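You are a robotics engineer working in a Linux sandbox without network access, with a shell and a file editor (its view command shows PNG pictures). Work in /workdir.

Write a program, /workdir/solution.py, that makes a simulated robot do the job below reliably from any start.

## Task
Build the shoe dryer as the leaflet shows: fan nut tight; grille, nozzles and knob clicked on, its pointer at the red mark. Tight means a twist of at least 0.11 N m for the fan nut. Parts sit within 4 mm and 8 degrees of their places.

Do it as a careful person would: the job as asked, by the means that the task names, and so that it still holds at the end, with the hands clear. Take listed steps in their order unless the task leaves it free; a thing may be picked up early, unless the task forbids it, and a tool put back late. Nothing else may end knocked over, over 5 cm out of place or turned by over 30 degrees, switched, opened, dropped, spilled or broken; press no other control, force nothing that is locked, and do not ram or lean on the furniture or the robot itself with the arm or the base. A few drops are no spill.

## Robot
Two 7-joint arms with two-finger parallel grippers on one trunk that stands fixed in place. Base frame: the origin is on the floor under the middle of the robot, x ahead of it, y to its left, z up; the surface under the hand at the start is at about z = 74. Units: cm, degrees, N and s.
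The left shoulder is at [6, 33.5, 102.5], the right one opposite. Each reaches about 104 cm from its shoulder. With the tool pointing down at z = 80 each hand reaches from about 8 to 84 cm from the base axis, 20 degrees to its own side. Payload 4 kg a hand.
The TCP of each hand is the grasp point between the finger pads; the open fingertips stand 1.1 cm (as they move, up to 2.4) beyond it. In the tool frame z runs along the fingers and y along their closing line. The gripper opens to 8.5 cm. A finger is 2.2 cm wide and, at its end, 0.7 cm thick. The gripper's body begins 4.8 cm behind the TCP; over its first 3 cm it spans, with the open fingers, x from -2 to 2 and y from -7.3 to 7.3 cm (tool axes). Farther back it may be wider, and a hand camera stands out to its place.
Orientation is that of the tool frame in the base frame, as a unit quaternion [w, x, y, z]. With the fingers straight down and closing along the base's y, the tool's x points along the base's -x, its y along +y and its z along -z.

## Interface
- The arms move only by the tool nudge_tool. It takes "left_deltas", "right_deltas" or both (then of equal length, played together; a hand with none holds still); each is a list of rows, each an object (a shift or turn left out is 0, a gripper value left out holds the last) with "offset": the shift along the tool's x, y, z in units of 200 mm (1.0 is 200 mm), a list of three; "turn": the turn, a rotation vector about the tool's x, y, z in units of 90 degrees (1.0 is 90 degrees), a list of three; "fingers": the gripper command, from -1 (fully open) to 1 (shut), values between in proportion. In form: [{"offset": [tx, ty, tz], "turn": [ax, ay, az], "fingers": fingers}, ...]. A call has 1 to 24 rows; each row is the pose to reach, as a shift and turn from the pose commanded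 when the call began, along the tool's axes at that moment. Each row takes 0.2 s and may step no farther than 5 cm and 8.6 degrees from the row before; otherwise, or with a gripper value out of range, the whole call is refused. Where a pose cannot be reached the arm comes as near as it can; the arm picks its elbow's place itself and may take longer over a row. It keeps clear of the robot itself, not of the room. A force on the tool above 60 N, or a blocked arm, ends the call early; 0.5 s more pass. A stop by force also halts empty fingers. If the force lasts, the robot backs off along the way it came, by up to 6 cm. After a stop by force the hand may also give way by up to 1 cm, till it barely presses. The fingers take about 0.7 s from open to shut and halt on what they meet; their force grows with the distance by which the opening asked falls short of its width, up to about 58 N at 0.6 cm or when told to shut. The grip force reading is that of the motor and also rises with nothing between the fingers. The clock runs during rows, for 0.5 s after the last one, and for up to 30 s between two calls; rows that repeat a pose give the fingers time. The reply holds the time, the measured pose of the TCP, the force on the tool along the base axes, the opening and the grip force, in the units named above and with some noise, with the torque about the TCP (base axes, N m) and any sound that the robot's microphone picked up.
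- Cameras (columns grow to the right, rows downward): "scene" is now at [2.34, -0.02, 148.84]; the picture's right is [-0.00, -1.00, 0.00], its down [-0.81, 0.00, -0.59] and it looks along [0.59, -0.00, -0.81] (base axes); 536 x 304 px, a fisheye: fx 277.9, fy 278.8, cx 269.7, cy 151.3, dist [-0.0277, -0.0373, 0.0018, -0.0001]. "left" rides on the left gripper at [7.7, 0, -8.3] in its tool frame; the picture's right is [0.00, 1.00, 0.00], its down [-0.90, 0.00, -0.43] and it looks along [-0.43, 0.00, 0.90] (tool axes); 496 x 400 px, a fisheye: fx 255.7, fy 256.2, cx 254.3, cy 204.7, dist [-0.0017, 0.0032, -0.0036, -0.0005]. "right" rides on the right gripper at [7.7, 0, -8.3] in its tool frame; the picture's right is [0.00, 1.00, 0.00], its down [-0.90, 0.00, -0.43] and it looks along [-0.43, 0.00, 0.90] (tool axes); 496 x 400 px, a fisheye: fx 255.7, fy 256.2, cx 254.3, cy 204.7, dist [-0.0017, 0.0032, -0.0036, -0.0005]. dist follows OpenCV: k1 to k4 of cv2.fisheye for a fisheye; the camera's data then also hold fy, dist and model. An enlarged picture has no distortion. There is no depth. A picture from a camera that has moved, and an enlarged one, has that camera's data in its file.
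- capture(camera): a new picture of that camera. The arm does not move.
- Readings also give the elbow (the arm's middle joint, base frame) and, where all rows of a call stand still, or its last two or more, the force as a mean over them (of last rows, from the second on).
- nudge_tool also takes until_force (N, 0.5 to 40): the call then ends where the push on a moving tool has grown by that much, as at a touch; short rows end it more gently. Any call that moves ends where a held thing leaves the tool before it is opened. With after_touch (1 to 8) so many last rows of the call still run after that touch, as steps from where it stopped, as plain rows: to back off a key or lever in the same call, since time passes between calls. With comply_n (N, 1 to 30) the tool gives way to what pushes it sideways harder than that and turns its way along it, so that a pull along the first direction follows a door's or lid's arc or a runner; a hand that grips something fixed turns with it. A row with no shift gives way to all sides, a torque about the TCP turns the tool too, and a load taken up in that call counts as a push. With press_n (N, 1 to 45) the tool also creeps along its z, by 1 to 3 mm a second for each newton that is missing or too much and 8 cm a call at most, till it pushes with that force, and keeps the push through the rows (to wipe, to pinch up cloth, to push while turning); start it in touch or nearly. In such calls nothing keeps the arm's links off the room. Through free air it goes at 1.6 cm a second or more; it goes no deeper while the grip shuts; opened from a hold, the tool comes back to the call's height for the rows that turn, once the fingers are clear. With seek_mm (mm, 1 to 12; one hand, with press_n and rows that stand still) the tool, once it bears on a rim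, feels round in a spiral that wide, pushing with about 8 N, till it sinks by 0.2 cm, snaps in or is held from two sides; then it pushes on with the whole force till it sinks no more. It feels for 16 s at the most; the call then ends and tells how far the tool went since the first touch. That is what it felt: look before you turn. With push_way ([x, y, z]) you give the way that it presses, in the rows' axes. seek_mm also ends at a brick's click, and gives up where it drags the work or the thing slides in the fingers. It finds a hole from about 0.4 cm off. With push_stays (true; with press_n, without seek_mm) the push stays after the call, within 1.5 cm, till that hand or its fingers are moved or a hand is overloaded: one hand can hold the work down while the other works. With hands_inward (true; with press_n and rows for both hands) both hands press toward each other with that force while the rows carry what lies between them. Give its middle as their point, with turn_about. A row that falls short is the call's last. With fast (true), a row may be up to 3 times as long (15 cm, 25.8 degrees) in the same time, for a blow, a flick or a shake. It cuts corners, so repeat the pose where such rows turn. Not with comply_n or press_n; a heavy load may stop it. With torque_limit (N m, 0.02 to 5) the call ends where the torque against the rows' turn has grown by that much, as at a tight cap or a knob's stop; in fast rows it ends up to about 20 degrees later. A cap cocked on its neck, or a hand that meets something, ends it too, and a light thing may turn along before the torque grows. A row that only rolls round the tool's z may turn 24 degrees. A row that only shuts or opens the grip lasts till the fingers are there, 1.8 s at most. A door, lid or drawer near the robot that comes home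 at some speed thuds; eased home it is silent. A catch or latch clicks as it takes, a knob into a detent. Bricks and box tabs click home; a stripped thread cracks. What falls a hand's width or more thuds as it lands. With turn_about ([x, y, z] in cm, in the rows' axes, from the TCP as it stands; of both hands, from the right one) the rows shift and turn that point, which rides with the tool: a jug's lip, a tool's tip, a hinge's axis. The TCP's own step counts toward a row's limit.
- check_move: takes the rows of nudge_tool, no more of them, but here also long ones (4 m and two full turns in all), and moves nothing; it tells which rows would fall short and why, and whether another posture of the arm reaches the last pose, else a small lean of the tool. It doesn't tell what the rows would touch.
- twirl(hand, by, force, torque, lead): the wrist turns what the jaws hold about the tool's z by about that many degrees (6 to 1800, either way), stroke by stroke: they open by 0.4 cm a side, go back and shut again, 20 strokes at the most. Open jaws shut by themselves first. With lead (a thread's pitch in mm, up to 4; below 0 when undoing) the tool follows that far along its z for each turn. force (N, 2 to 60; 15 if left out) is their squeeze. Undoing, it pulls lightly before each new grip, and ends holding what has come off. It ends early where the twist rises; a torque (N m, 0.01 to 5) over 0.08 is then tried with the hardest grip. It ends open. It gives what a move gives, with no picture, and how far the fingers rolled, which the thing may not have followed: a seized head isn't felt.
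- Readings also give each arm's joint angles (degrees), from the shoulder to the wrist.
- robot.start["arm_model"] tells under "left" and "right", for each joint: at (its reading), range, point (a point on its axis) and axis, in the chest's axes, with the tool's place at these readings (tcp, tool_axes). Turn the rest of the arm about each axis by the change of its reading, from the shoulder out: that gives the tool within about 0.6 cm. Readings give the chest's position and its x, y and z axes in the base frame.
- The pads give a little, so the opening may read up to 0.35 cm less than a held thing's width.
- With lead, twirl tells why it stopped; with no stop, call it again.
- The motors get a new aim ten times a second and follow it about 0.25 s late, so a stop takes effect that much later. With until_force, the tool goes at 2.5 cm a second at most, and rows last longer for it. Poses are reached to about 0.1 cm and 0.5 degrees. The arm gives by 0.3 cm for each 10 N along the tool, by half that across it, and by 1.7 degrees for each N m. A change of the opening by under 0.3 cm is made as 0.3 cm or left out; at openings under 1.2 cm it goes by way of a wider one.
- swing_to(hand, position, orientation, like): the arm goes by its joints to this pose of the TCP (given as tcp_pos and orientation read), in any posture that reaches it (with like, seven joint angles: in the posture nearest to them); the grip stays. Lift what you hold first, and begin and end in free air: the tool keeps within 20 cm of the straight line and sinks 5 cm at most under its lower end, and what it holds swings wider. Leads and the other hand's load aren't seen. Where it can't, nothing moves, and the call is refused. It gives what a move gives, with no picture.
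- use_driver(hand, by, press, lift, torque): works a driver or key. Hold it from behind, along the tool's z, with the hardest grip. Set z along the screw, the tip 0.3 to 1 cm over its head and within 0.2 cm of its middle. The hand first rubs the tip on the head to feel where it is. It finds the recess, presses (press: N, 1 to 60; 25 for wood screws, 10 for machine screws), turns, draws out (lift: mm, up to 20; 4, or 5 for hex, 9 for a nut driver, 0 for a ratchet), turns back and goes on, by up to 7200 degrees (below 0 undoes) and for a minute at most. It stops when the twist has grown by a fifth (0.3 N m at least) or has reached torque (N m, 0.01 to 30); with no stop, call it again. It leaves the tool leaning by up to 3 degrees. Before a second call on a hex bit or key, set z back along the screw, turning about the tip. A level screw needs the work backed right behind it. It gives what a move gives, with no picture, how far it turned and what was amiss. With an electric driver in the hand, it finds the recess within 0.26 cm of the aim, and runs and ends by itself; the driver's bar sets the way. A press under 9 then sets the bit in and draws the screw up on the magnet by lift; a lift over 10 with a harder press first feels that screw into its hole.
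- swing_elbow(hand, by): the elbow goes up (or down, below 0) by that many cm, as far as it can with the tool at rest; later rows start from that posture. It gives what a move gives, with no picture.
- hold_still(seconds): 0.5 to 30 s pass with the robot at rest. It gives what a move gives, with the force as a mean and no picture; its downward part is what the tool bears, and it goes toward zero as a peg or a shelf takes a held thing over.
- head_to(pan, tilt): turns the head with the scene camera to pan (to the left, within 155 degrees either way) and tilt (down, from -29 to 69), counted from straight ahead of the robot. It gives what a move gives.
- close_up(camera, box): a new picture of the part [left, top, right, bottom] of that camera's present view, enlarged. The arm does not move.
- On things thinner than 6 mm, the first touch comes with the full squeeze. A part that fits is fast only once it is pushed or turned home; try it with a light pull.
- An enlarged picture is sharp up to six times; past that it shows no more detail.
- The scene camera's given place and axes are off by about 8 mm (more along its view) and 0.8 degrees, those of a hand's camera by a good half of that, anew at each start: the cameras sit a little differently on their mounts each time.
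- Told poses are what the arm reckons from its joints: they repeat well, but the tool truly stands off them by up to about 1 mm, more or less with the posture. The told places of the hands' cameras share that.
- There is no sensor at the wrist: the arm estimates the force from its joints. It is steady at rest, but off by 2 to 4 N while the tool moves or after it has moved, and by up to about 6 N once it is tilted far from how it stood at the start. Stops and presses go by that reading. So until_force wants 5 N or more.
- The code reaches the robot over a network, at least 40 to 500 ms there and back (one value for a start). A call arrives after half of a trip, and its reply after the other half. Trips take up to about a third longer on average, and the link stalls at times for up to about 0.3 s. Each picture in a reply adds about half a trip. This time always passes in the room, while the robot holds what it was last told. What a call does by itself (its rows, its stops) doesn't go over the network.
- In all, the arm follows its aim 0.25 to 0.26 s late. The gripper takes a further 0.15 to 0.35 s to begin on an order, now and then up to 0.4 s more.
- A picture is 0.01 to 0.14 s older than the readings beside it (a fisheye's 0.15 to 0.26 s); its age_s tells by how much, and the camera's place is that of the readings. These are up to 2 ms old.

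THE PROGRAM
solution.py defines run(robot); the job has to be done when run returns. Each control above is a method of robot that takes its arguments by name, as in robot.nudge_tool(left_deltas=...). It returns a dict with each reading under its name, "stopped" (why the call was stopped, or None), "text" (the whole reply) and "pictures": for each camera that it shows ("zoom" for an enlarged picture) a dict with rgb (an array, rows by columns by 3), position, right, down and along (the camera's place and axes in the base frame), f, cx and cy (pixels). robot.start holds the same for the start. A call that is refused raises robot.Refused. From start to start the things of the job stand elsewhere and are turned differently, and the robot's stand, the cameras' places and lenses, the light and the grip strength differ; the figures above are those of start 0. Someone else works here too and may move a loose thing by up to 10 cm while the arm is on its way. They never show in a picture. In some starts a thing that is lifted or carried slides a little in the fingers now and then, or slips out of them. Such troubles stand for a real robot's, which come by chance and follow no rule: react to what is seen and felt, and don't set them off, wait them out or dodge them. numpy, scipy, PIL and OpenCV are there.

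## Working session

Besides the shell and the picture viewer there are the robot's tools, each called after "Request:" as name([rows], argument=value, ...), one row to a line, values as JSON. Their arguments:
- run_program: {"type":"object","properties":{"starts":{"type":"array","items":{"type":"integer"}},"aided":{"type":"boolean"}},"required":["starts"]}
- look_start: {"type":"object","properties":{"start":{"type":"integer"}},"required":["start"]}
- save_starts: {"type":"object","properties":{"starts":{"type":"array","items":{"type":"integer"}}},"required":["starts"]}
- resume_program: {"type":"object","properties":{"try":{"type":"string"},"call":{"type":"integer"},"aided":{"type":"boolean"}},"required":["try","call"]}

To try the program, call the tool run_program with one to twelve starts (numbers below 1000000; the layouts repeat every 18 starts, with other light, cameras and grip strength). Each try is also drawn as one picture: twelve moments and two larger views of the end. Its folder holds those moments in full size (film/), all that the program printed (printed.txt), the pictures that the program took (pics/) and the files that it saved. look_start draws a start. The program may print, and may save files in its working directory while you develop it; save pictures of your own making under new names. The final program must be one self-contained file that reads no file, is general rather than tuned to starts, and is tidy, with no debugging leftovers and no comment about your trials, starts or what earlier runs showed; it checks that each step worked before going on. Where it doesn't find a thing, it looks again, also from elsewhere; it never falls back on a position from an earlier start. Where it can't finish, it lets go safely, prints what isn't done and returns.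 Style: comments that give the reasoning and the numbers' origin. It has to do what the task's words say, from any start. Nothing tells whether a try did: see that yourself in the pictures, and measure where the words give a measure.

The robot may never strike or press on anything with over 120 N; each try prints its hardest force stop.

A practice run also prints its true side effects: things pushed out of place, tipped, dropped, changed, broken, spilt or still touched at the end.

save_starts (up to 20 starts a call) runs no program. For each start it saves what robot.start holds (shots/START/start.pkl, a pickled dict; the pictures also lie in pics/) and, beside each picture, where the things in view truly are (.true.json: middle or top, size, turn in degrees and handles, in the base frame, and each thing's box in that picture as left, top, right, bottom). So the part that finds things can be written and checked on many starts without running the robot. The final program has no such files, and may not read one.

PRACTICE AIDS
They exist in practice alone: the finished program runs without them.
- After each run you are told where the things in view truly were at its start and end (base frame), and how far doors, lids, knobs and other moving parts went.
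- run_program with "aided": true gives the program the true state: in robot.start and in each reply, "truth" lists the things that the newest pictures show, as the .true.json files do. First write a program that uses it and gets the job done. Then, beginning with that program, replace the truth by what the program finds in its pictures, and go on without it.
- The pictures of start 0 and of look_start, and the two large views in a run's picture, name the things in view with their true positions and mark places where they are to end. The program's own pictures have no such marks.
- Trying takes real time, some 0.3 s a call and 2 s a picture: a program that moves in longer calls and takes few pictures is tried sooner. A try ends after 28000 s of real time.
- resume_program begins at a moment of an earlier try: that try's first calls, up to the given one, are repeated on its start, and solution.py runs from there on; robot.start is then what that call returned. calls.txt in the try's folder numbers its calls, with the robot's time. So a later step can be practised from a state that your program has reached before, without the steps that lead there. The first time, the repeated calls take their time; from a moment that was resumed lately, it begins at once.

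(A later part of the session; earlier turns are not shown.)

```bash
cd /workdir && cat dev/src/40_arm.py
```

```text
# ---------------------------------------------------------------------------- arm

class Trouble(Exception):
    """A step did not work; the work goes on from a fresh look."""


def heard_click(reply):
    return "snap" in reply["text"] or "click" in reply["text"]


def tip_reach(opening):
    """How far the fingertips stand beyond the TCP: they swing on 5.7 cm links, 1.1 to 2.4 cm."""
    return np.sqrt(5.7 ** 2 - (opening / 2 - 0.5) ** 2) - 3.27


def hand_balls(opening):
    """Balls (x, y, z, radius in the tool frame) that fill the hand; the camera's come last."""
    tip, pad = tip_reach(opening), opening / 2
    finger = [(x, pad + r, tip - back, r) for back, r in ((0.4, 0.42), (1.2, 0.45), (2.2, 0.6), (3.2, 0.65))
              for x in (r - 1.1, 1.1 - r)]
    finger += [(0, pad + 1.2, tip - 4.4, 1.3), (0, pad + 2.1, tip - 5.2, 1.1),
               (0, pad / 2 + 3.3, -5.2, 1.5), (0, 5.4, -7.5, 1.9), (0, pad / 2 + 1, -5.8, 2)]
    body = [(0, 0, -8.6, 3.8), (0, 0, -12, 3.9)] + [(0, 0, z, 4.8) for z in (-17, -22, -27, -32)]
    cameras = [(5.3, y, -16.5, 3) for y in (-2.3, 2.3)] + [(5, 0, -11, 2), (8.3, 0, -9.8, 2.9)]
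    return np.array(finger + [(x, -y, z, r) for x, y, z, r in finger] + body + cameras)


class Arm:
    """One arm: its readings, a model of what it can reach, its moves and its camera."""

    # Link lengths from the arm model: upper arm, forearm, wrist centre to TCP.
    UPPER, FORE, HAND = 42.1, 31.4, 30.95

    def __init__(self, robot, side, readings):
        self.robot, self.side, self.readings = robot, side, readings
        self.sign = 1 if side == "left" else -1
        self.shoulder = np.array([6, 33.5 * self.sign, 102.5])
        self.park = Pose((41, 52 * self.sign, 105), spin(200 * self.sign) @ DOWN_AXES)  # out of the other's way
        self.load = None  # the held part, in the tool frame
        self.lens = readings["pictures"][side]
        self.camera = self.pose.inverse() @ camera_pose(self.lens)  # in the tool frame, as told
        self.mount, self.white = Pose(), (0, 0)  # the camera's error of place and of colour

    def call(self, control, **arguments):
        try:
            reply = getattr(self.robot, control)(**arguments)
        except self.robot.Refused as refusal:
            raise Trouble(f"{control} was refused: {refusal}") from refusal
        self.readings.update(reply)
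        return reply

    def read(self, name):
        return self.readings[f"{self.side}_{name}"]

    @property
    def pose(self):
        w, x, y, z = self.read("orientation")
        return Pose(self.read("tcp_pos"), Rotation.from_quat([x, y, z, w]).as_matrix())

    @property
    def width(self):
        return self.read("grip_width")

    @property
    def twisted(self):
        """Near the shoulder the upper arm may wind itself up, away from the posture of the reach model."""
        return abs(self.read("joint angles")[2]) > 60

    @property
    def held(self):
        """The held part where it is in the room."""
        return replace(self.load, pose=self.pose @ self.load.pose)

    def posture(self, pose):
        """Shoulder-to-wrist distance and the seven joint angles, with the elbow at its highest."""
        span = pose.p - self.HAND * pose.axis - self.shoulder
        reach, out = length(span), unit(span)
        level = unit(np.cross(UP, out))
        along = np.clip((self.UPPER ** 2 - self.FORE ** 2 + reach ** 2) / (2 * reach), 0, self.UPPER)
        elbow = out * along[..., None] + np.cross(out, level) * np.sqrt(self.UPPER ** 2 - along ** 2)[..., None]
        fore = unit(span - elbow)
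        hinge = np.cross(fore, pose.axis)
        hinge = unit(hinge + level * 2 * np.maximum(0.45 - length(hinge), 0)[..., None])  # a straight wrist need not twist

        def angle(a, b, about):
            return np.degrees(np.arctan2(dot(np.cross(a, b), about), dot(a, b)))

        joints = [-self.sign * heading(span), angle(UP, elbow, level), 0 * reach, angle(elbow, fore, level),
                  self.sign * angle(level, hinge, fore), angle(fore, pose.axis, hinge),
                  wrap(180 + self.sign * angle(hinge, pose.R[..., 1], pose.axis))]
        return reach, np.stack(joints, -1)

    def slack(self, pose):
        """Room left to the arm's limits, roughly in cm; below 0 the pose is not to be used."""
        reach, joints = self.posture(pose)
        twist, bend, roll = np.abs(np.moveaxis(joints[..., 4:], -1, 0))
        wrist = pose.p - self.HAND * pose.axis
        trunk = np.hypot(wrist[..., 0], np.maximum(self.sign * wrist[..., 1], 0))  # with the other shoulder
        # Stretched, the arm spans 73.5; folded, 24.3.  Joint 6 ends at 117, joint 7 at 175.
        return np.min([71.5 - reach, reach - 27, trunk - 22, (112 - bend) / 3, 1 + bend / 8,
                       (140 - twist) / 3, (160 - roll) / 3], axis=0)

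    def way(self, start, goal):
        """Close-set poses from start to goal, turning the way round that keeps joint 7 in range.

        Seen from above the wrist goes straight, so the way stays in reach if its ends are.
        """
        yaws = heading(start.R[:, 1]), heading(goal.R[:, 1])
        first, last = spin(-yaws[0]) @ start.R, spin(-yaws[1]) @ goal.R
        t = np.linspace(0, 1, 41)

        def poses(sweep):
            R = spin(yaws[0] + t * sweep) @ turn(np.outer(t, turn_vector(last @ first.T))) @ first
            swing = R[..., 2] - start.axis - np.outer(t, goal.axis - start.axis)
            return Pose(start.p + np.outer(t, goal.p - start.p) + self.HAND * swing * [1, 1, 0], R)

        def last_roll(sweep):
            return abs(np.unwrap(self.posture(poses(sweep))[1][:, 6], period=360)[-1])

        sweep = wrap(yaws[1] - yaws[0])
        return poses(min((sweep, sweep - 360, sweep + 360), key=last_roll))

    def nudge(self, rows, **options):
        reply = self.call("nudge_tool", **{f"{self.side}_deltas": rows}, **options)
        if self.load and "left the tool" in reply["text"]:
            self.load = None
            raise Trouble("a part slipped out of the fingers")
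        return reply

    def follow(self, way, step, rest=2, **options):
        """Plays a way that begins at the tool in even rows; rest rows let the arm catch up."""
        turns = Rotation.from_matrix(way.R.copy())
        angles = np.degrees((turns[1:] * turns[:-1].inv()).magnitude())
        # A row may turn by 8.6 degrees.
        marks = np.r_[0, np.cumsum(np.maximum(length(np.diff(way.p, axis=0)) / step, angles / 8) + 1e-6)]
        times = np.r_[np.linspace(0, marks[-1], int(marks[-1]) + 2), [marks[-1]] * rest]
        way = Pose(np.transpose([np.interp(times, marks, p) for p in way.p.T]), Slerp(marks, turns)(times).as_matrix())
        for k in range(0, len(way) - 1, 21):  # 21 rows stay under a half turn
            rows = way[k].inverse() @ way[k + 1:k + 22]
            reply = self.nudge([{"offset": list(p / 20), "turn": list(v / 90)}
                                for p, v in zip(rows.p, turn_vector(rows.R))], **options)
            if reply["stopped"]:
                break
        return reply

    def move(self, goal, step=2.0, **options):
        return self.follow(Pose.join([self.pose[None], goal[None]]), step, **options)

    def feel(self, goal, force=9):
        """Creeps toward the goal until it touches something; the force reading is off by up to 4 N."""
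        return self.move(goal, step=0.4, rest=1, until_force=force)

    def lean_on(self, force, floor):
        """Pushes down, 3 mm (about 4 N) at a time, until a click, the force or the floor; then eases off."""
        up, commanded = self.pose.R[2] / 20, self.pose.p[2]
        while True:
            reply = self.nudge([{"offset": list(-0.3 * up)}] * 2)
            commanded -= 0.3
            if reply["stopped"]:
                return heard_click(reply)
            # Stretched out, the arm gives up to 0.9 cm for each 10 N, so 4.5 cm are enough for any push.
            if heard_click(reply) or self.read("contact_force")[2] > force or self.pose.p[2] < floor or commanded < floor - 4.5:
                self.nudge([{"offset": list((self.pose.p[2] - commanded + 0.1) * up)}] * 2)
                return heard_click(reply)

    def swing(self, goal):
        """Goes by the joints into the posture that the reach model assumes."""
        x, y, z, w = Rotation.from_matrix(goal.R).as_quat()
        return self.call("swing_to", hand=self.side, position=list(goal.p), orientation=[w, x, y, z],
                         like=list(self.posture(goal)[1]))

    def grip(self, opening):
        return self.call("nudge_tool", **{f"{self.side}_deltas": [{"fingers": 1 - opening / 4.25}] * 2})

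    def vantage(self, target, distance, roll=0, tip=0, toward=0):
        """A tool pose whose camera sees the target past the fingers; far out, the tool leans to reach."""
        R = (spin(heading(target - self.shoulder)) @ lean(-np.arange(0, 45, 3)) @ spin(toward) @ lean(-tip)
             @ spin(self.sign * (180 - roll) - toward) @ DOWN_AXES)
        poses = Pose(target - R @ (self.camera.p + distance * np.array([-0.14, 0, 0.99])), R)
        return poses[np.argmin(np.maximum(self.posture(poses)[0], 70))]

    def view(self, points=None):
        """An enlarged picture round these points, or of all that the fingers leave free."""
        middle, half = np.array([254, 160]), 155
        if points is not None:
            q = (self.pose @ self.camera).inward(points)
            # The lens is within 1 % of an ideal fisheye.
            pixels = self.lens["f"] * unit(q[:, :2]) * np.arctan2(length(q[:, :2]), q[:, 2])[:, None]
            half = np.clip(np.ptp(pixels, axis=0).max() / 2 + 15, 45, half)
            middle = (pixels.min(0) + pixels.max(0)) / 2 + [self.lens["cx"], self.lens["cy"]]
        middle = np.clip(middle, half, np.array(self.lens["rgb"].shape[1::-1]) - half)
        box = [int(edge) for edge in (*(middle - half), *(middle + half))]
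        picture = self.call("close_up", camera=self.side, box=box)["pictures"]["zoom"]
        balls = hand_balls(self.width)[:-4]
        return View(picture, self.mount, self.white, np.c_[self.pose.outward(balls[:, :3]), balls[:, 3]])
```

```bash
cd /workdir && cat dev/src/50_bench.py
```

```text
# ---------------------------------------------------------------------------- the bench

def directions(tilts, step):
    """Turns that point z evenly all round, at each of these tilts."""
    return np.concatenate([spin(np.linspace(0, 360, int(360 * np.sin(np.radians(tilt)) / step) + 1, endpoint=False))
                           @ lean(tilt) for tilt in tilts])


def near(point, places):
    """Within 1 cm across and 2 cm in height, which pictures from above tell less well."""
    return any(length((point - place) * [1, 1, 0.5]) < 1 for place in places)


def laden_balls(opening, load=None):
    """The hand's balls, with points on what it holds."""
    if load is None:
        return hand_balls(opening)
    points = load.hull[::len(load.hull) // 70 + 1]
    return np.r_[hand_balls(opening), np.c_[points, np.zeros(len(points))]]


@dataclass
class Plan:
    """How to take a part and where to leave it."""
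    merit: float
    arm: Arm
    part: Thing
    grip: Grip
    grasp: Pose  # the tool in the part's frame
    goal: Pose  # the part in the room


class Bench:
    """What stands on the table, as far as the pictures have shown it, and the ways between."""

    def __init__(self, dryer, obstacles):
        self.dryer, self.obstacles = Thing(DRYER, dryer), obstacles
        self.built, self.loose = {}, []
        self.bare = np.empty((0, 4))  # places on the board, and how far it is bare round them
        self.doubts = []  # places where a part was not as it had seemed from afar
        self.touches = []  # places where the fingers met something unseen
        self.entered = set()  # steps whose part has been let go in its place

    def things(self, *left_out):
        return [t for t in (self.dryer, *self.obstacles, *self.built.values(), *self.loose) if t not in left_out]

    def level(self, height):
        return self.dryer.pose.p[2] + height

    def seat(self, step):
        return self.dryer.pose @ step.pose

    def stands(self, pose):
        return pose.tilt < 1 and abs(pose.p[2] - self.level(BOARD)) < 0.45

    def settle(self, part):
        """The board's height is better known than that of a part on it."""
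        gap = part.hull[:, 2].min() - self.level(BOARD)
        if abs(gap) < 0.45:
            part.pose = part.pose.raised(-gap)

    def pointer_is_off(self, part):
        """By more than half of the 8 degrees allowed."""
        return part.kind is KNOB and abs(wrap(heading(part.pose.R[:, 0]) - heading(self.dryer.pose.R[:, 0]))) > 4

    def looks_home(self, part, step):
        """One picture tells a height only to about 0.4 cm; the touch tells the rest."""
        return (part is not None and not self.pointer_is_off(part)
                and part.middle[2] < self.level(step.seat) + part.shape.middle[2] + 0.7)

    def move_dryer(self, pose):
        shift = pose @ self.dryer.pose.inverse()
        for thing in (self.dryer, *self.built.values()):
            thing.pose = shift @ thing.pose

    # ------------------------------------------------------------------------ finding

    def find_dryer(self, views, hiding=()):
        """Follows the dryer, which stands loose and may be pushed by 10 cm."""
        def refined(pose):
            others = [*self.built.values(), *hiding]
            return fit(DRYER, pose, views, shifts(0.4, yaw=1.5), others)

        found = refined(self.dryer.pose)
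        if found.score < 0.45:
            turns = spin(np.arange(-30, 31, 2)) @ self.dryer.pose.R
            self.move_dryer(search(DRYER, views, grid(self.dryer.pose.p, 12, 0.6), turns, 0.6)[0].pose)
            found = refined(self.dryer.pose)
        if found.score < 0.35:
            raise Trouble("the dryer is not to be seen")
        self.move_dryer(found.pose)

    def identify(self, kind, pose, views, freedom, others):
        """Fits a part, turned as its mark says; without its pointer an upright knob is no knob."""
        found = fit(kind.shape, pose, views, freedom, others)
        if kind.mark:
            pose, contrast = read_mark(kind, found.pose, views)
            if kind is KNOB and pose.tilt < 30:
                found = fit(kind.shape, pose, views, shifts(0.1, yaw=3), others)
                found.score += 0.3 if contrast > 0.4 else -0.3
            else:
                found.pose = pose
        return found

    def may_rest(self, part):
        """A real part bears on something, overlaps nothing, and is not one of the leaflet's drawings."""
        things = self.things()
        return (min(part.hull[:, 2].min() - self.level(BOARD), *(t.distance(part.hull).min() for t in things)) < 0.8
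                and not any(part.overlaps(t) or t.overlaps(part) for t in things)
                and not any(t.shape is LEAFLET and t.distance(part.hull).min() < 1.5 for t in things))

    def admit(self, finds, least):
        """Takes, and returns, the best finds that are still wanted and leave room for one another."""
        sockets, before = self.dryer.pose.outward(np.c_[SOCKETS, np.ones(4)]), len(self.loose)
        for kind, found in sorted(finds, key=lambda f: -f[1].support):
            part = Thing(kind.shape, found.pose, kind)
            # An empty socket passes for a strainer with up to 0.6.
            if found.score > (0.68 if near(part.middle, sockets) else least) and self.missing()[kind] and self.may_rest(part):
                self.loose.append(part)
        return self.loose[before:]

    def missing(self):
        return Counter(s.kind for s in STEPS if s not in self.built) - Counter(p.kind for p in self.loose)

    def ground(self, step):
        """Places round the dryer, as far as the table goes."""
        places = grid(self.dryer.pose.p, (34, 62), step)
        return places[self.dryer.distance(places - 3 * UP) > 0.5]

    def find_standing(self, views):
        """Looks for all that is not built in, upright on the board; gives the finds that are left in doubt."""
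        def take(guesses, known, least):
            finds = [(kind, self.identify(kind, pose, views, shifts(0.45, z=0.3, yaw=8 * (kind is CARTRIDGE)),
                                          [thing for thing in known if thing.pose is not pose]))
                     for kind, pose in guesses if self.missing()[kind]]
            self.admit([(kind, f) for kind, f in finds if self.stands(f.pose) and not near(f.pose.p, self.doubts)], least)
            return finds

        guesses, known, self.loose = [(part.kind, part.pose) for part in self.loose], self.things(), []
        take(guesses, known, 0.5)  # what still stands where it stood comes before a look-alike elsewhere
        places = self.ground(0.5) + BOARD * UP
        for kind, count in self.missing().items():
            turns = spin(np.arange(0, 180, 15 if kind is CARTRIDGE else 180))
            spare = 6 if kind is KNOB else 3  # the dark knob hardly stands out from the board
            guesses += [(kind, f.pose) for f in search(kind.shape, views, places, turns, 0.5, kind.tint, count + spare, True)]
        take(guesses, self.things(), 0.58)  # chance gives up to 0.4
        return take(guesses, self.things(), 0.47)  # this round knows what the last one's finds hide

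    def find_fallen(self, views, leaning):
        """Tries the missing parts in the poses that they come to rest in by themselves, or leaning on something."""
        top, known, finds = grid(self.dryer.pose.p, 15, 0.7), self.things(), []
        places = np.concatenate([self.ground(0.7) + (BOARD - 0.4) * UP] + [top + z * UP for z in np.arange(-3.5, 4, 0.9)])
        places = places[np.min([t.distance(places + UP) for t in known], axis=0) > 0.3]
        for kind in self.missing():
            step = np.clip(130 / kind.shape.size, 9, 25)
            turns = directions(np.arange(step, 180, step) if leaning else (0, 86, 180), step)
            if kind is CARTRIDGE:
                turns = np.concatenate([turns, turns @ spin(90)])
            freedom = shifts(0.5, z=0.5, tilt=step / 2, yaw=step / 2)
            finds += [(kind, self.identify(kind, rough.pose, views, freedom, known))
                      for rough in search(kind.shape, views, places, turns, 0.7, kind.tint, 10, True)]
        return finds

    def find_bare(self, views):
        places = grid(self.dryer.pose.p + BOARD * UP, (30, 60), 0.5)
        green = np.max([likeness(v, BOARD_TINT, v.project(places)[None])[0] * v.contains(v.project(places))
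                        for v in views], axis=0) > 0.4
        room = 0.5 * distance_transform_edt(green.reshape(121, -1)).ravel()
        self.bare = np.c_[places, room][room > 2]

    # ------------------------------------------------------------------------ planning

    @staticmethod
    def gaps(tools, balls, things, floor):
        """The room round each ball, for a stack of tool poses."""
        points = tools.outward(balls[:, :3])
        room = points[..., 2] - floor
        for thing in things:
            room = np.minimum(room, thing.distance(points))
        return room - balls[:, 3]

    def route(self, arm, start, goal, balls, things, floor):
        """The lowest way that stays 2 cm clear of everything, or None if none is within reach."""
        straight = arm.way(start, goal)
        bow = np.outer(np.sin(np.linspace(0, np.pi, len(straight))), unit(np.cross(UP, goal.p - start.p)))
        lifts = np.arange(0, 30, 1.5)[:, None]
        for detour in (0, 6, -6, 12, -12, 20, -20):
            way = Pose(straight.p + detour * bow, straight.R)
            blocked = self.gaps(way.raised(lifts), balls, things, floor).min(-1) < 2
            z = maximum_filter1d(way.p[:, 2] + (blocked * (lifts + 1.5)).max(0), 3)
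            way = way.at_height(np.minimum(np.maximum.accumulate(z), np.maximum.accumulate(z[::-1])[::-1]))
            if arm.slack(way).min() > min(arm.slack(start), 0) - 1:
                return Pose.join([start[None], way, goal[None]])
        return None

    def viewpoint(self, arm, part, taken):
        """A clear pose with a free sight of the part, from another side than the views taken."""
        slants = [(0, 0)] + [(22, toward) for toward in (0, 90, 180, 270)]
        tools = Pose.join([arm.vantage(part.middle, distance + part.shape.size / 2, roll, *slant)[None]
                           for distance, roll, slant in product((17, 25), range(-135, 136, 45), slants)])
        rays, others = (tools @ arm.camera).p - part.middle, self.things(part)
        lines = part.middle + np.linspace(0.1, 1, 19)[:, None, None] * rays
        sight = np.min([thing.distance(lines) for thing in others], axis=(0, 1))
        apart = np.min([length(unit(rays) - unit(v.pose.p - part.middle)) for v in taken] + [0 * sight + 0.7], axis=0)
        merit = np.minimum(sight, 2) / 2 + 3 * apart - length(rays) / 30 - np.abs(arm.posture(tools)[1][:, 6]) / 600
        room = self.gaps(tools, hand_balls(arm.width), self.things(), self.level(BOARD)).min(-1)
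        return tools[np.argmax(merit - 10 * (room < 2) - 10 * (arm.slack(tools) < 0))]

    def rate(self, arms, tools, balls, things, floor):
        """How well each arm can come to each pose, work its fingers there and leave; -inf if it can't."""
        way = Pose.join([tools.backed(np.array([[0], [2], [4], [7]])), tools.raised(np.array([[3], [7]]))])
        gaps = self.gaps(way, balls, things, floor).min(0)
        slack = np.array([arm.slack(way).min(0) for arm in arms])
        rolls = np.array([arm.posture(tools)[1][:, 6] for arm in arms])
        tilts = 180 - tools.tilt
        # Wanted: reach to spare, room round the hand, an easy wrist, an upright tool that closes level.
        merit = (np.minimum(slack, 6) / 4 - np.exp(-gaps / 0.7).sum(-1) / 3 - (rolls / 180) ** 2
                 - tilts / 25 - (tilts / 45) ** 2 - 8 * np.abs(tools.R[:, 2, 1]))
        return np.where((gaps.min(-1) > 0) & (slack > 0), merit, -np.inf)

    def plans(self, arms, part, grips, goals, keyed=False):
        """The best plan for each arm, grip and tilt.

        goals(grip, tilt) gives the poses in which the part may be left when it is held at the grip's first yaw.
        """
        others, board = self.things(part), self.level(BOARD)
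        floor = np.clip(part.hull[:, 2].min(), self.level(TABLE), board)
        for grip, tilt in ((grip, tilt) for grip in grips for tilt in grip.tilts):
            grasps, places = grip.tools(tilt), goals(grip, tilt)
            balls = np.r_[hand_balls(grip.opening), hand_balls(grip.width + 0.3)]
            if not len(places) or self.gaps(grasps[0].backed(np.arange(5)), balls, [Thing(part.shape, Pose())], -np.inf).min() < 0:
                continue
            take = self.rate(arms, part.pose @ grasps, balls, others, floor)
            leave = self.rate(arms, places @ grasps[0], balls, others, board)
            for arm, merits in zip(arms, take[:, :, None] + leave[:, None]):
                if keyed:  # left only in the turn that goes with its grasp
                    merits = np.where(np.eye(len(merits)), merits, -np.inf)
                a, b = np.unravel_index(np.argmax(merits), merits.shape)
                if merits[a, b] > -np.inf:
                    yield Plan(merits[a, b], arm, part, grip, grasps[a], places[b] @ grasps[0] @ grasps[a].inverse())

    def fittings(self, arms, part, step):
        """Plans that bring a part to its place, if no other loose part lies in the way there."""
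        seat = self.seat(step).raised(step.fall)
        arriving = Thing(part.shape, self.seat(step).raised(step.depth))
        if any(arriving.overlaps(other) or other.overlaps(arriving) for other in self.loose if other is not part):
            return []
        return self.plans(arms, part, part.kind.grips, lambda grip, tilt: seat @ Pose(R=spin(np.array(grip.yaws) - grip.yaws[0])),
                          keyed=part.kind is KNOB)

    def restings(self, part, R):
        """The part in this attitude, turned all round, on a few roomy spots of bare board near it."""
        turns = spin(np.arange(0, 360, 30)) @ R
        hull = (part.shape.hull - part.shape.middle) @ R.T
        poses = Pose(-hull[:, 2].min() * UP, turns) @ Pose(-part.shape.middle)
        places, radius = self.bare[:, :3], length(hull[:, :2]).max()
        room = np.min([t.distance(places + 1.5 * UP) for t in self.things()], axis=0) - radius
        bare = self.bare[:, 3] - min(radius, 4)
        merit = np.minimum(room, 6) + np.minimum(bare, 2) - length(places - part.middle) / 8
        free, found = (room > 1) & (bare > 0), [poses[:0]]
        for other in self.loose:
            if other is not part and not self.stands(other.pose):  # the hand will need room there
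                free &= length(places - other.middle) > 13
        while free.any() and len(found) < 9:
            spot = places[free][np.argmax(merit[free])]
            found.append(Pose(spot) @ poses)
            free &= length(places - spot) > 7
        return Pose.join(found)

    def standings(self, arms, part):
        """Plans that stand a part upright on bare board."""
        grips = part.kind.grips if part.pose.tilt < 40 else [grip.slanted(30, 45, 60, 75) for grip in part.kind.waists]
        places = self.restings(part, np.eye(3))
        return self.plans(arms, part, grips, lambda grip, tilt: places)

    def layings(self, arms, part):
        """Plans that lay a part on its side, at such a place and turn that it can then be stood up."""
        others, board = self.things(part), self.level(BOARD)

        @cache
        def easy(grip, side):
            places = self.restings(part, lean(-90 * side) @ spin(-grip.yaws[0]))
            grasps = grip.tools(45 * side)[0], grip.tools(-45 * side)[len(grip.yaws) // 2]
            ease = np.max([self.rate(arms, places @ grasp, hand_balls(grip.opening), others, board) for grasp in grasps], axis=(0, 1))
            return places[ease > ease.max(initial=-np.inf) - 1.5]

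        for waist in part.kind.waists:
            grip = replace(waist, height=part.shape.top - waist.height) if part.pose.tilt > 135 else waist
            yield from self.plans(arms, part, [grip.slanted(*range(45, 151, 15))], lambda _, tilt: easy(waist, np.sign(tilt)))

    def shifting(self, arms, parts):
        """A plan that brings one of these parts a step nearer to where it can be fitted from, or None."""
        neighbours = [other for other in self.loose if other not in parts
                      and any(other.distance(part.middle[None] + 5 * UP) < 8 for part in parts)]
        for planner, chosen in ((self.standings, parts), (self.layings, parts), (self.standings, neighbours)):
            plan = self.best(plan for part in chosen for plan in planner(arms, part))
            if plan:
                return plan
        return None

    def best(self, plans):
        """The best of the plans whose part can also be carried all the way."""
        for plan in sorted(plans, key=lambda plan: -plan.merit):
            balls = laden_balls(plan.grip.width, Thing(plan.part.shape, plan.grasp.inverse()))
            start, goal = ((pose @ plan.grasp).raised(3) for pose in (plan.part.pose, plan.goal))
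            if self.route(plan.arm, start, goal, balls, self.things(plan.part), self.level(LOW)):
                return plan
        return None
```

```bash
cd /workdir && cat dev/src/60_job.py
```

```text
# ---------------------------------------------------------------------------- the job

class Job:
    """Takes the steps in order; after any trouble it looks the bench over and goes on from there."""

    def __init__(self, robot):
        self.robot, readings = robot, dict(robot.start)
        self.arms = [Arm(robot, side, readings) for side in ("left", "right")]
        self.bench = None
        self.plan = None  # for the part last taken

    # ------------------------------------------------------------------------ moving

    def go(self, arm, goal, height=LOW):
        """Goes round all that is known, and over the given height in case something has been moved."""
        bench = self.bench
        room = laden_balls(arm.width, arm.load), bench.things(), bench.level(height)
        hubs = (arm.vantage(bench.dryer.pose.p, 35, roll) for roll in (0, 90, -90))
        for stops in ([arm.pose, goal], *([arm.pose, hub, goal] for hub in (*hubs, arm.park))):
            legs = [bench.route(arm, start, end, *room) for start, end in zip(stops, stops[1:])]
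            if all(legs):
                break
        else:
            raise Trouble(f"no clear way for the {arm.side} arm")
        reply = arm.follow(Pose.join(legs), 2.5 if arm.load else 4.5)
        if reply["stopped"] or length(arm.pose.p - goal.p) > 1.5:
            raise Trouble(f"the {arm.side} arm was held up")

    def park(self, arm):
        if length(arm.pose.p - arm.park.p) > 2:
            self.go(arm, arm.park, HIGH)
        if arm.twisted:
            arm.swing(arm.park)

    def travel(self, arm, goal, height=LOW):
        for other in self.arms:
            if other is not arm or arm.twisted and not arm.load:
                self.park(other)
        self.go(arm, goal, height)

    # ------------------------------------------------------------------------ looking

    def look_ahead(self):
        """Finds the dryer and the leaflet roughly, with the head; the table is at about 74."""
        for pan, tilt in ((0, 55), (20, 48), (-20, 48), (0, 65)):
            self.robot.head_to(pan=pan, tilt=tilt)
            near, wide = (View(self.robot.close_up(camera="scene", box=box)["pictures"]["zoom"], Pose(), (0, 0), np.empty((0, 4)))
                          for box in ([150, 50, 390, 250], [130, 20, 440, 270]))
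            rough = search(DRYER, [near], grid(np.array([55, 0, 74 - TABLE]), (20, 28), 0.8), spin(np.arange(0, 180, 4)), 0.8)[0]
            # Only the slot tells one end from the other; the dial is meant to face the user.
            poses = [rough.pose @ Pose(R=spin(angle)) for angle in (0, 180)]
            found = max((fit(DRYER, pose, [near], shifts(0.6, z=0.6, tilt=1, yaw=3)) for pose in poses), key=lambda f: f.score)
            if found.score > 0.45:
                card = search(LEAFLET, [wide], grid(np.array([80, 0, 74]), (25, 60), 1), spin(np.arange(-20, 21, 3)) @ lean(31),
                              1, resting=True)[0]
                dryer = Pose(found.pose.p, spin(heading(found.pose.R[:, 0]))).at_height(74 - TABLE)
                return Bench(dryer, [Thing(LEAFLET, card.pose)] if card.score > 0.3 else [])
        raise Trouble("the dryer is not to be seen")

    def overview(self, arm, out=0):
        """Pictures of the arm's half of the table, from over the tallest part; out widens the round."""
        views = []
        for x, y in ((-13, 14), (-13 - out, 38 + out), (7 + out, 38 + out), (7 + out, 14 - out)):
            target = self.bench.dryer.pose.p + (x, y * arm.sign, BOARD)
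            self.travel(arm, arm.vantage(target, 41), HIGH)
            views.append(arm.view())
        return views

    def tune_camera(self, arm, views):
        """Learns the camera's errors of place and colour from the dryer, seen from all round."""
        bench, close = self.bench, []
        for how in ((30, 135), (24, 45, 18, 90), (20, 0, 20), (24, -45, 18, -90), (30, -135)):
            self.travel(arm, arm.vantage(bench.dryer.pose.p, *how))
            close.append(arm.view())
        arm.mount, pose, miss = calibrate(close + views, bench.dryer.pose)
        if miss > 1:
            raise Trouble(f"the {arm.side} camera's pictures of the dryer disagree")
        bench.move_dryer(pose)
        plate = pose.outward(patch((-2, 0, 2), (-11, -9, 9, 11), [0]))
        arm.white = np.median(np.concatenate([sample(v.tint, v.project(plate)[None])[0][v.shows(plate)] for v in close]), axis=0)
        for view in views:
            view.tint -= np.float32(arm.white)

    def begin(self):
        for arm in self.arms:
            arm.grip(0)
            arm.swing(arm.park)
        self.bench, views = self.look_ahead(), []
        for arm in self.arms:
            own = self.overview(arm)
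            self.tune_camera(arm, own)
            views += own
        self.bench.find_dryer(views)
        self.follow_up(views, self.bench.find_standing(views))
        self.bench.find_bare(views)

    def survey(self, step):
        """Finds everything anew; a part that is wanted and not seen is sought in its place and farther out."""
        bench, views = self.bench, []
        for out in (0, 14):
            for arm in self.arms:
                arm.grip(0)
                views += self.overview(arm, out)
            bench.find_dryer(views)
            doubtful = bench.find_standing(views)
            if (bench.missing()[step.kind] or step in bench.entered) and not out:
                self.attempt(self.try_place, step)
            self.follow_up(views, doubtful)
            if not bench.missing()[step.kind]:
                break
        bench.find_bare(views)

    def follow_up(self, views, finds):
        """Looks from close by at whatever may be one of the parts that do not stand plainly on the board."""
        bench, tried = self.bench, []
        for leaning in (False, True):
            finds = finds + bench.find_fallen(views, leaning)
            for _ in range(3):
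                fresh = [(kind, f) for kind, f in finds if not near(Thing(kind.shape, f.pose).middle, tried)]
                for part in bench.admit(fresh, 0.45):
                    tried.append(part.middle)
                    closer = []
                    with suppress(Trouble):
                        closer = [(part.kind, self.examine(part))]
                    bench.loose.remove(part)
                    bench.admit(closer, 0.58)

    def examine(self, part):
        """Finds from three sides just how a part lies, and which way up."""
        bench, kind, views = self.bench, part.kind, []
        arm = min(self.arms, key=lambda arm: length(arm.shoulder - part.middle))
        for _ in range(3):
            self.travel(arm, bench.viewpoint(arm, part, views))
            views.append(arm.view(part.middle + patch(*[(-1, 1)] * 3) * (part.shape.size / 3 + 1.5)))
        step = np.clip(100 / kind.shape.size, 8, 20)
        low = np.r_[part.middle[:2], part.hull[:, 2].min()]
        places = np.concatenate([grid(low + z * UP, 2, 0.4) for z in np.arange(-1, 1.1, 0.4)])
        turns = directions(np.linspace(0, 180, int(180 / step) + 1), step)
        poses = [part.pose, search(kind.shape, views, places, turns, 0.4, kind.tint, 1, True)[0].pose]
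        over = Pose(kind.shape.middle, lean(180)) @ Pose(-kind.shape.middle)
        freedom = shifts(0.4, z=0.4, tilt=step / 2, yaw=step / 2)
        return max((bench.identify(kind, pose, views, freedom, bench.things(part)) for pose in poses + [p @ over for p in poses]),
                   key=lambda f: f.support * (1 - f.pose.tilt / 2000))

    # ------------------------------------------------------------------------ taking

    def pick(self, plan):
        """Takes a last look from over the part, grips it, and checks the width."""
        arm, part, bench, name = plan.arm, plan.part, self.bench, plan.part.kind.name
        arm.grip(plan.grip.opening)
        self.travel(arm, (part.pose @ plan.grasp).backed(7))
        freedom = shifts(0.8, z=0.03, yaw=5 * bool(part.kind.mark or part.pose.tilt > 10))
        found = fit(part.shape, part.pose, [arm.view(part.hull)], freedom, bench.things(part))
        if found.score < 0.4:
            bench.doubts.append(part.pose.p)
            raise Trouble(f"the {name} is not where it was seen")
        part.pose = found.pose
        tool = part.pose @ plan.grasp
        arm.move(tool.backed(6.5), rest=0)
        arm.feel(tool)
        short = tool.inward(arm.pose.p)
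        if length(short) > 0.3:
            if near(arm.pose.p, bench.touches):  # a second time: no picture has shown what is there
                bench.obstacles += [Thing(BUMP, Pose(tip)) for tip in arm.pose.outward(hand_balls(arm.width)[[0, 1, 13, 14], :3])]
            bench.touches.append(arm.pose.p)
            arm.move(tool.backed(7))
            raise Trouble(f"the fingers met something beside the {name}")
        arm.grip(0)
        if abs(arm.width - plan.grip.width + 0.1) > 0.4:
            bench.doubts.append(part.pose.p)
            arm.grip(plan.grip.opening)
            arm.move(tool.backed(7))
            raise Trouble(f"the fingers did not get the {name}")
        # The pads centre the part between them; only along them does the tool's own miss remain.
        arm.load = Thing(part.shape, Pose(-short * [1, 0, 1]) @ plan.grasp.inverse(), part.kind)
        self.plan, bench.loose = plan, [other for other in bench.loose if other is not part]

    def carry(self, plan, goal):
        """Lifts the part off its peg or out from between its neighbours, and brings it to the goal."""
        arm = plan.arm
        arm.move(arm.pose.raised(2), step=0.8, rest=0)
        self.travel(arm, goal @ arm.load.pose.inverse())
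        if arm.width < plan.grip.width - 0.7:
            arm.load = None
            raise Trouble(f"the {plan.part.kind.name} slipped out of the fingers")

    def see_load(self, plan, view):
        """A held part can slide along the fingers and tip between them; this finds out how it sits."""
        arm, kind = plan.arm, plan.part.kind
        tool = arm.pose
        freedom = shifts(0.12, 0.03, 0.7) @ np.kron(np.eye(2), tool.R.T)
        freedom = np.r_[freedom, [np.r_[0, 0, 0, 6 * tool.R[:, 1]]]]
        if kind is KNOB:
            freedom = np.r_[freedom, shifts(0, yaw=4)]
        found = fit(kind.shape, tool @ arm.load.pose, [view], freedom, pivot=plan.grip.height * UP)
        if found.score > 0.35:
            arm.load.pose = tool.inverse() @ found.pose
        return arm.held

    def let_go(self, plan):
        arm, part = plan.arm, plan.arm.held
        arm.grip(min(plan.grip.width + 1, 8.5))
        arm.load = None
        arm.move(arm.pose.backed(7), step=1.5)
        return part

    def set_down(self, plan, goal):
        """Leaves the held part standing or lying at the goal."""
        arm = plan.arm
        self.carry(plan, goal.raised(3.5))
        self.see_load(plan, arm.view(arm.held.hull))
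        tool = goal @ arm.load.pose.inverse()
        arm.move(tool.raised(2), step=1)
        arm.feel(tool.raised(-0.5), force=6)
        self.bench.loose.append(self.let_go(plan))

    # ------------------------------------------------------------------------ fitting

    def aim(self, plan, step):
        """Sees the held part and its place in one picture, so that the camera's errors cancel."""
        arm, bench = plan.arm, self.bench
        spun = bench.seat(step).inverse() @ plan.goal
        view = arm.view(np.r_[arm.held.hull, bench.seat(step).at_height(bench.level(0)).outward(patch((-7, 7), (-7, 7), [0]))])
        part = self.see_load(plan, view)
        found = fit(DRYER, bench.dryer.pose, [view], shifts(0.4, yaw=0.3), [part, *bench.things(bench.dryer)], step.pose.p)
        if found.score < 0.33:
            raise Trouble("the dryer is not where it was seen")
        bench.move_dryer(found.pose)
        seat = bench.seat(step)
        if step.at in SOCKETS:  # these fits leave under 1 mm, so the socket is fitted alone, or its pipe, which has some play
            pipe = next((pipe for below, pipe in bench.built.items() if below.at == step.at and below.kind in PIPES), None)
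            host = pipe or Thing(SOCKET, seat.at_height(bench.level(0)))
            freedom = shifts(0.05, tilt=1) if pipe else shifts(0.15, z=0.2)
            pose = fit(host.shape, host.pose, [view], freedom, [part, *bench.things(host, bench.dryer)], np.zeros(3)).pose
            seat = Pose(pose.p + pose.axis * host.shape.top, seat.R).at_height(seat.p[2])
        tool = seat @ Pose(R=spun.R) @ arm.load.pose.inverse()
        if step.fall and bench.gaps(tool.raised(step.fall), hand_balls(arm.width), [bench.dryer], -np.inf).min() < -0.05:
            raise Trouble(f"the {step.kind.name} has slid too deep between the fingers")
        return tool

    def insert(self, arm, step, tool):
        """Puts the held part into its place, and tells whether it is home; tool is the pose that would seat it."""
        def proud():
            return arm.pose.p[2] - tool.p[2]

        arm.move(tool.raised(step.depth + 0.7), step=1)
        clicked = heard_click(arm.feel(tool.raised(step.fall - 0.5)))
        if step.kind is NUT:
            arm.call("twirl", hand=arm.side, by=90, force=30, torque=0.05, lead=1.25)  # so that the thread has it
            return False
        if step.push and proud() > step.depth - 0.25:  # not a strainer: dragged about, it tips between the fingers
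            clicked |= heard_click(arm.nudge([{}] * 2, press_n=10, seek_mm=4, push_way=list(-arm.pose.R[2])))
        if step.push and not clicked:
            clicked = arm.lean_on(step.push, tool.p[2] - 0.6)
        if proud() > (step.fall + 0.1 if step.fall else step.depth - 0.12):
            raise Trouble(f"the {step.kind.name} does not go in")
        return clicked or not step.clicks and (not step.push or -0.45 < proud() < 0.3)

    def inspect(self, plan, step):
        """The part as a picture shows it in its place or on the way in, or None."""
        bench, kind = self.bench, step.kind
        poses = Pose(bench.seat(step).p, plan.goal.R).raised(np.arange(0, 1 if step.fall else step.depth + 0.3, 0.7))
        view = plan.arm.view(poses.outward(kind.shape.hull).reshape(-1, 3))
        freedom = shifts(0.1, z=0.6, tilt=1.0 * (kind in PIPES))
        found = max((bench.identify(kind, pose, [view], freedom, bench.things()) for pose in poses), key=lambda f: f.score)
        return Thing(kind.shape, found.pose, kind) if found.score > 0.52 else None

    def turn_home(self, plan, step):
        """With a new, central grip: runs the nut down its 1.25 mm thread, or turns the knob to the mark."""
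        arm = plan.arm
        self.pick(plan)
        if step.kind is KNOB:
            goal = Pose(plan.part.pose.p, self.bench.seat(step).R)
            arm.move(goal @ arm.load.pose.inverse(), torque_limit=0.3)
            tight = True
        else:  # 0.15 N m is a third over what is asked; the thread takes about six turns
            tight = any("rose" in arm.call("twirl", hand=arm.side, by=1800, force=30, torque=0.15, lead=1.25)["text"]
                        for _ in range(6))
        self.let_go(plan)
        if not tight:
            raise Trouble("the nut does not come tight")

    def press(self, arm, step, hard):
        """Pushes on the part's top with the fingertips, which can't slide as a grip does; gives how proud it feels."""
        opening, R = step.kind.straddle, arm.pose.R
        arm.grip(opening)
        corner = np.array([-np.sign(R[2, 0]) * (abs(R[2, 0]) > 0.08), 0, tip_reach(opening)])  # the tips' lowest
        home = Pose(self.bench.seat(step).p + step.kind.shape.top * UP - R @ corner, R)
        arm.move(home.raised(step.depth + 1))
        clicked = heard_click(arm.feel(home.raised(-0.9)))
        if hard and not clicked and (step.clicks or arm.pose.p[2] > home.p[2] + 0.3):
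            clicked = arm.lean_on(50, home.p[2] - 0.6)  # push fits take up to 45 N
        proud = 0 if clicked else arm.pose.p[2] - home.p[2]
        arm.move(arm.pose.backed(7), step=1.5)
        return proud

    def secure(self, plan, step, home):
        """Checks, by sight and touch, a part that was let go in its place, and brings it home if it isn't."""
        arm, bench = plan.arm, self.bench
        part, proud = self.inspect(plan, step), 0
        if part and (step.kind is NUT or bench.pointer_is_off(part)):
            self.turn_home(replace(plan, part=part), step)
            part = self.inspect(plan, step)
        if not (home and bench.looks_home(part, step)):
            proud = self.press(arm, step, hard=part and step.push)
            part = self.inspect(plan, step)
        if bench.looks_home(part, step) and (abs(proud) < 0.35 or step.fall):
            bench.built[step] = part
        elif part and proud > -0.5:
            bench.loose.append(part)  # it is to be lifted out and fitted anew

    def try_place(self, step):
        """A part may have been left in its place unfinished, or have fallen into it."""
        part = Thing(step.kind.shape, self.bench.seat(step).raised(step.fall), step.kind)
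        plan = self.bench.best(self.bench.fittings(self.arms, part, step))
        if plan:
            self.travel(plan.arm, (plan.goal @ plan.grasp).backed(7), HIGH)
            self.secure(plan, step, home=step.kind is STRAINER)

    def install(self, plan, step):
        self.pick(plan)
        self.carry(plan, plan.goal.raised(7))  # from here the camera sees past the part into its place
        home = self.insert(plan.arm, step, self.aim(plan, step))
        self.bench.entered.add(step)
        self.let_go(plan)
        self.secure(plan, step, home)
        if step not in self.bench.built:
            raise Trouble(f"the {step.kind.name} is not home")

    # ------------------------------------------------------------------------ the order of work

    def advance(self, step):
        """Does the step, or moves a part so that it can be done."""
        bench, kind = self.bench, step.kind
        parts = [part for part in bench.loose if part.kind is kind]
        if not parts:
            raise Trouble(f"no {kind.name} is to be seen")
        if step in bench.entered and bench.missing()[kind]:
            raise Trouble(f"a {kind.name} may be stuck in its place")
        for part in bench.loose:
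            bench.settle(part)
        plan = bench.best(plan for part in parts if part.pose.tilt < 40 for plan in bench.fittings(self.arms, part, step))
        if plan:
            return self.install(plan, step)
        plan = bench.shifting(self.arms, parts)
        if not plan:
            raise Trouble(f"no {kind.name} can be gripped")
        self.pick(plan)
        self.set_down(plan, plan.goal)
        if plan.goal.tilt > 1:  # on its side it settles and rolls a little
            bench.loose[-1].pose = self.examine(bench.loose[-1]).pose

    def recover(self):
        """Puts a part that is still held back where it was taken, or else straight down; lets what fell come to rest."""
        for arm in self.arms:
            if arm.load:
                with suppress(Trouble):
                    self.set_down(self.plan, self.plan.part.pose)
            if arm.load:
                with suppress(Trouble):
                    arm.feel(arm.pose.raised(self.bench.level(TABLE) - arm.held.hull[:, 2].min()), force=6)
                    self.let_go(self.plan)
        self.robot.hold_still(seconds=3)

    def attempt(self, action, *arguments):
        """Tells whether the action went through; if not, the hands are made free."""
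        try:
            action(*arguments)
        except Trouble as trouble:
            print(f"Trouble: {trouble}.")
            self.recover()
            return False
        return True

    def work(self):
        if not any(self.attempt(self.begin) for _ in range(3)):
            return
        for step in STEPS:
            known = True  # whether the bench is as it was last seen
            for _ in range(10):
                known = known or self.attempt(self.survey, step)
                if known and step not in self.bench.built:
                    known = self.attempt(self.advance, step)
                if step in self.bench.built:
                    break
            else:
                return


def run(robot):
    job = Job(robot)
    job.work()
    for arm in job.arms if job.bench else ():
        job.attempt(job.park, arm)
    left = [step.kind.name for step in STEPS if not job.bench or step not in job.bench.built]
    print(f"Not fitted: {', '.join(left)}." if left else "The shoe dryer is built.")
```

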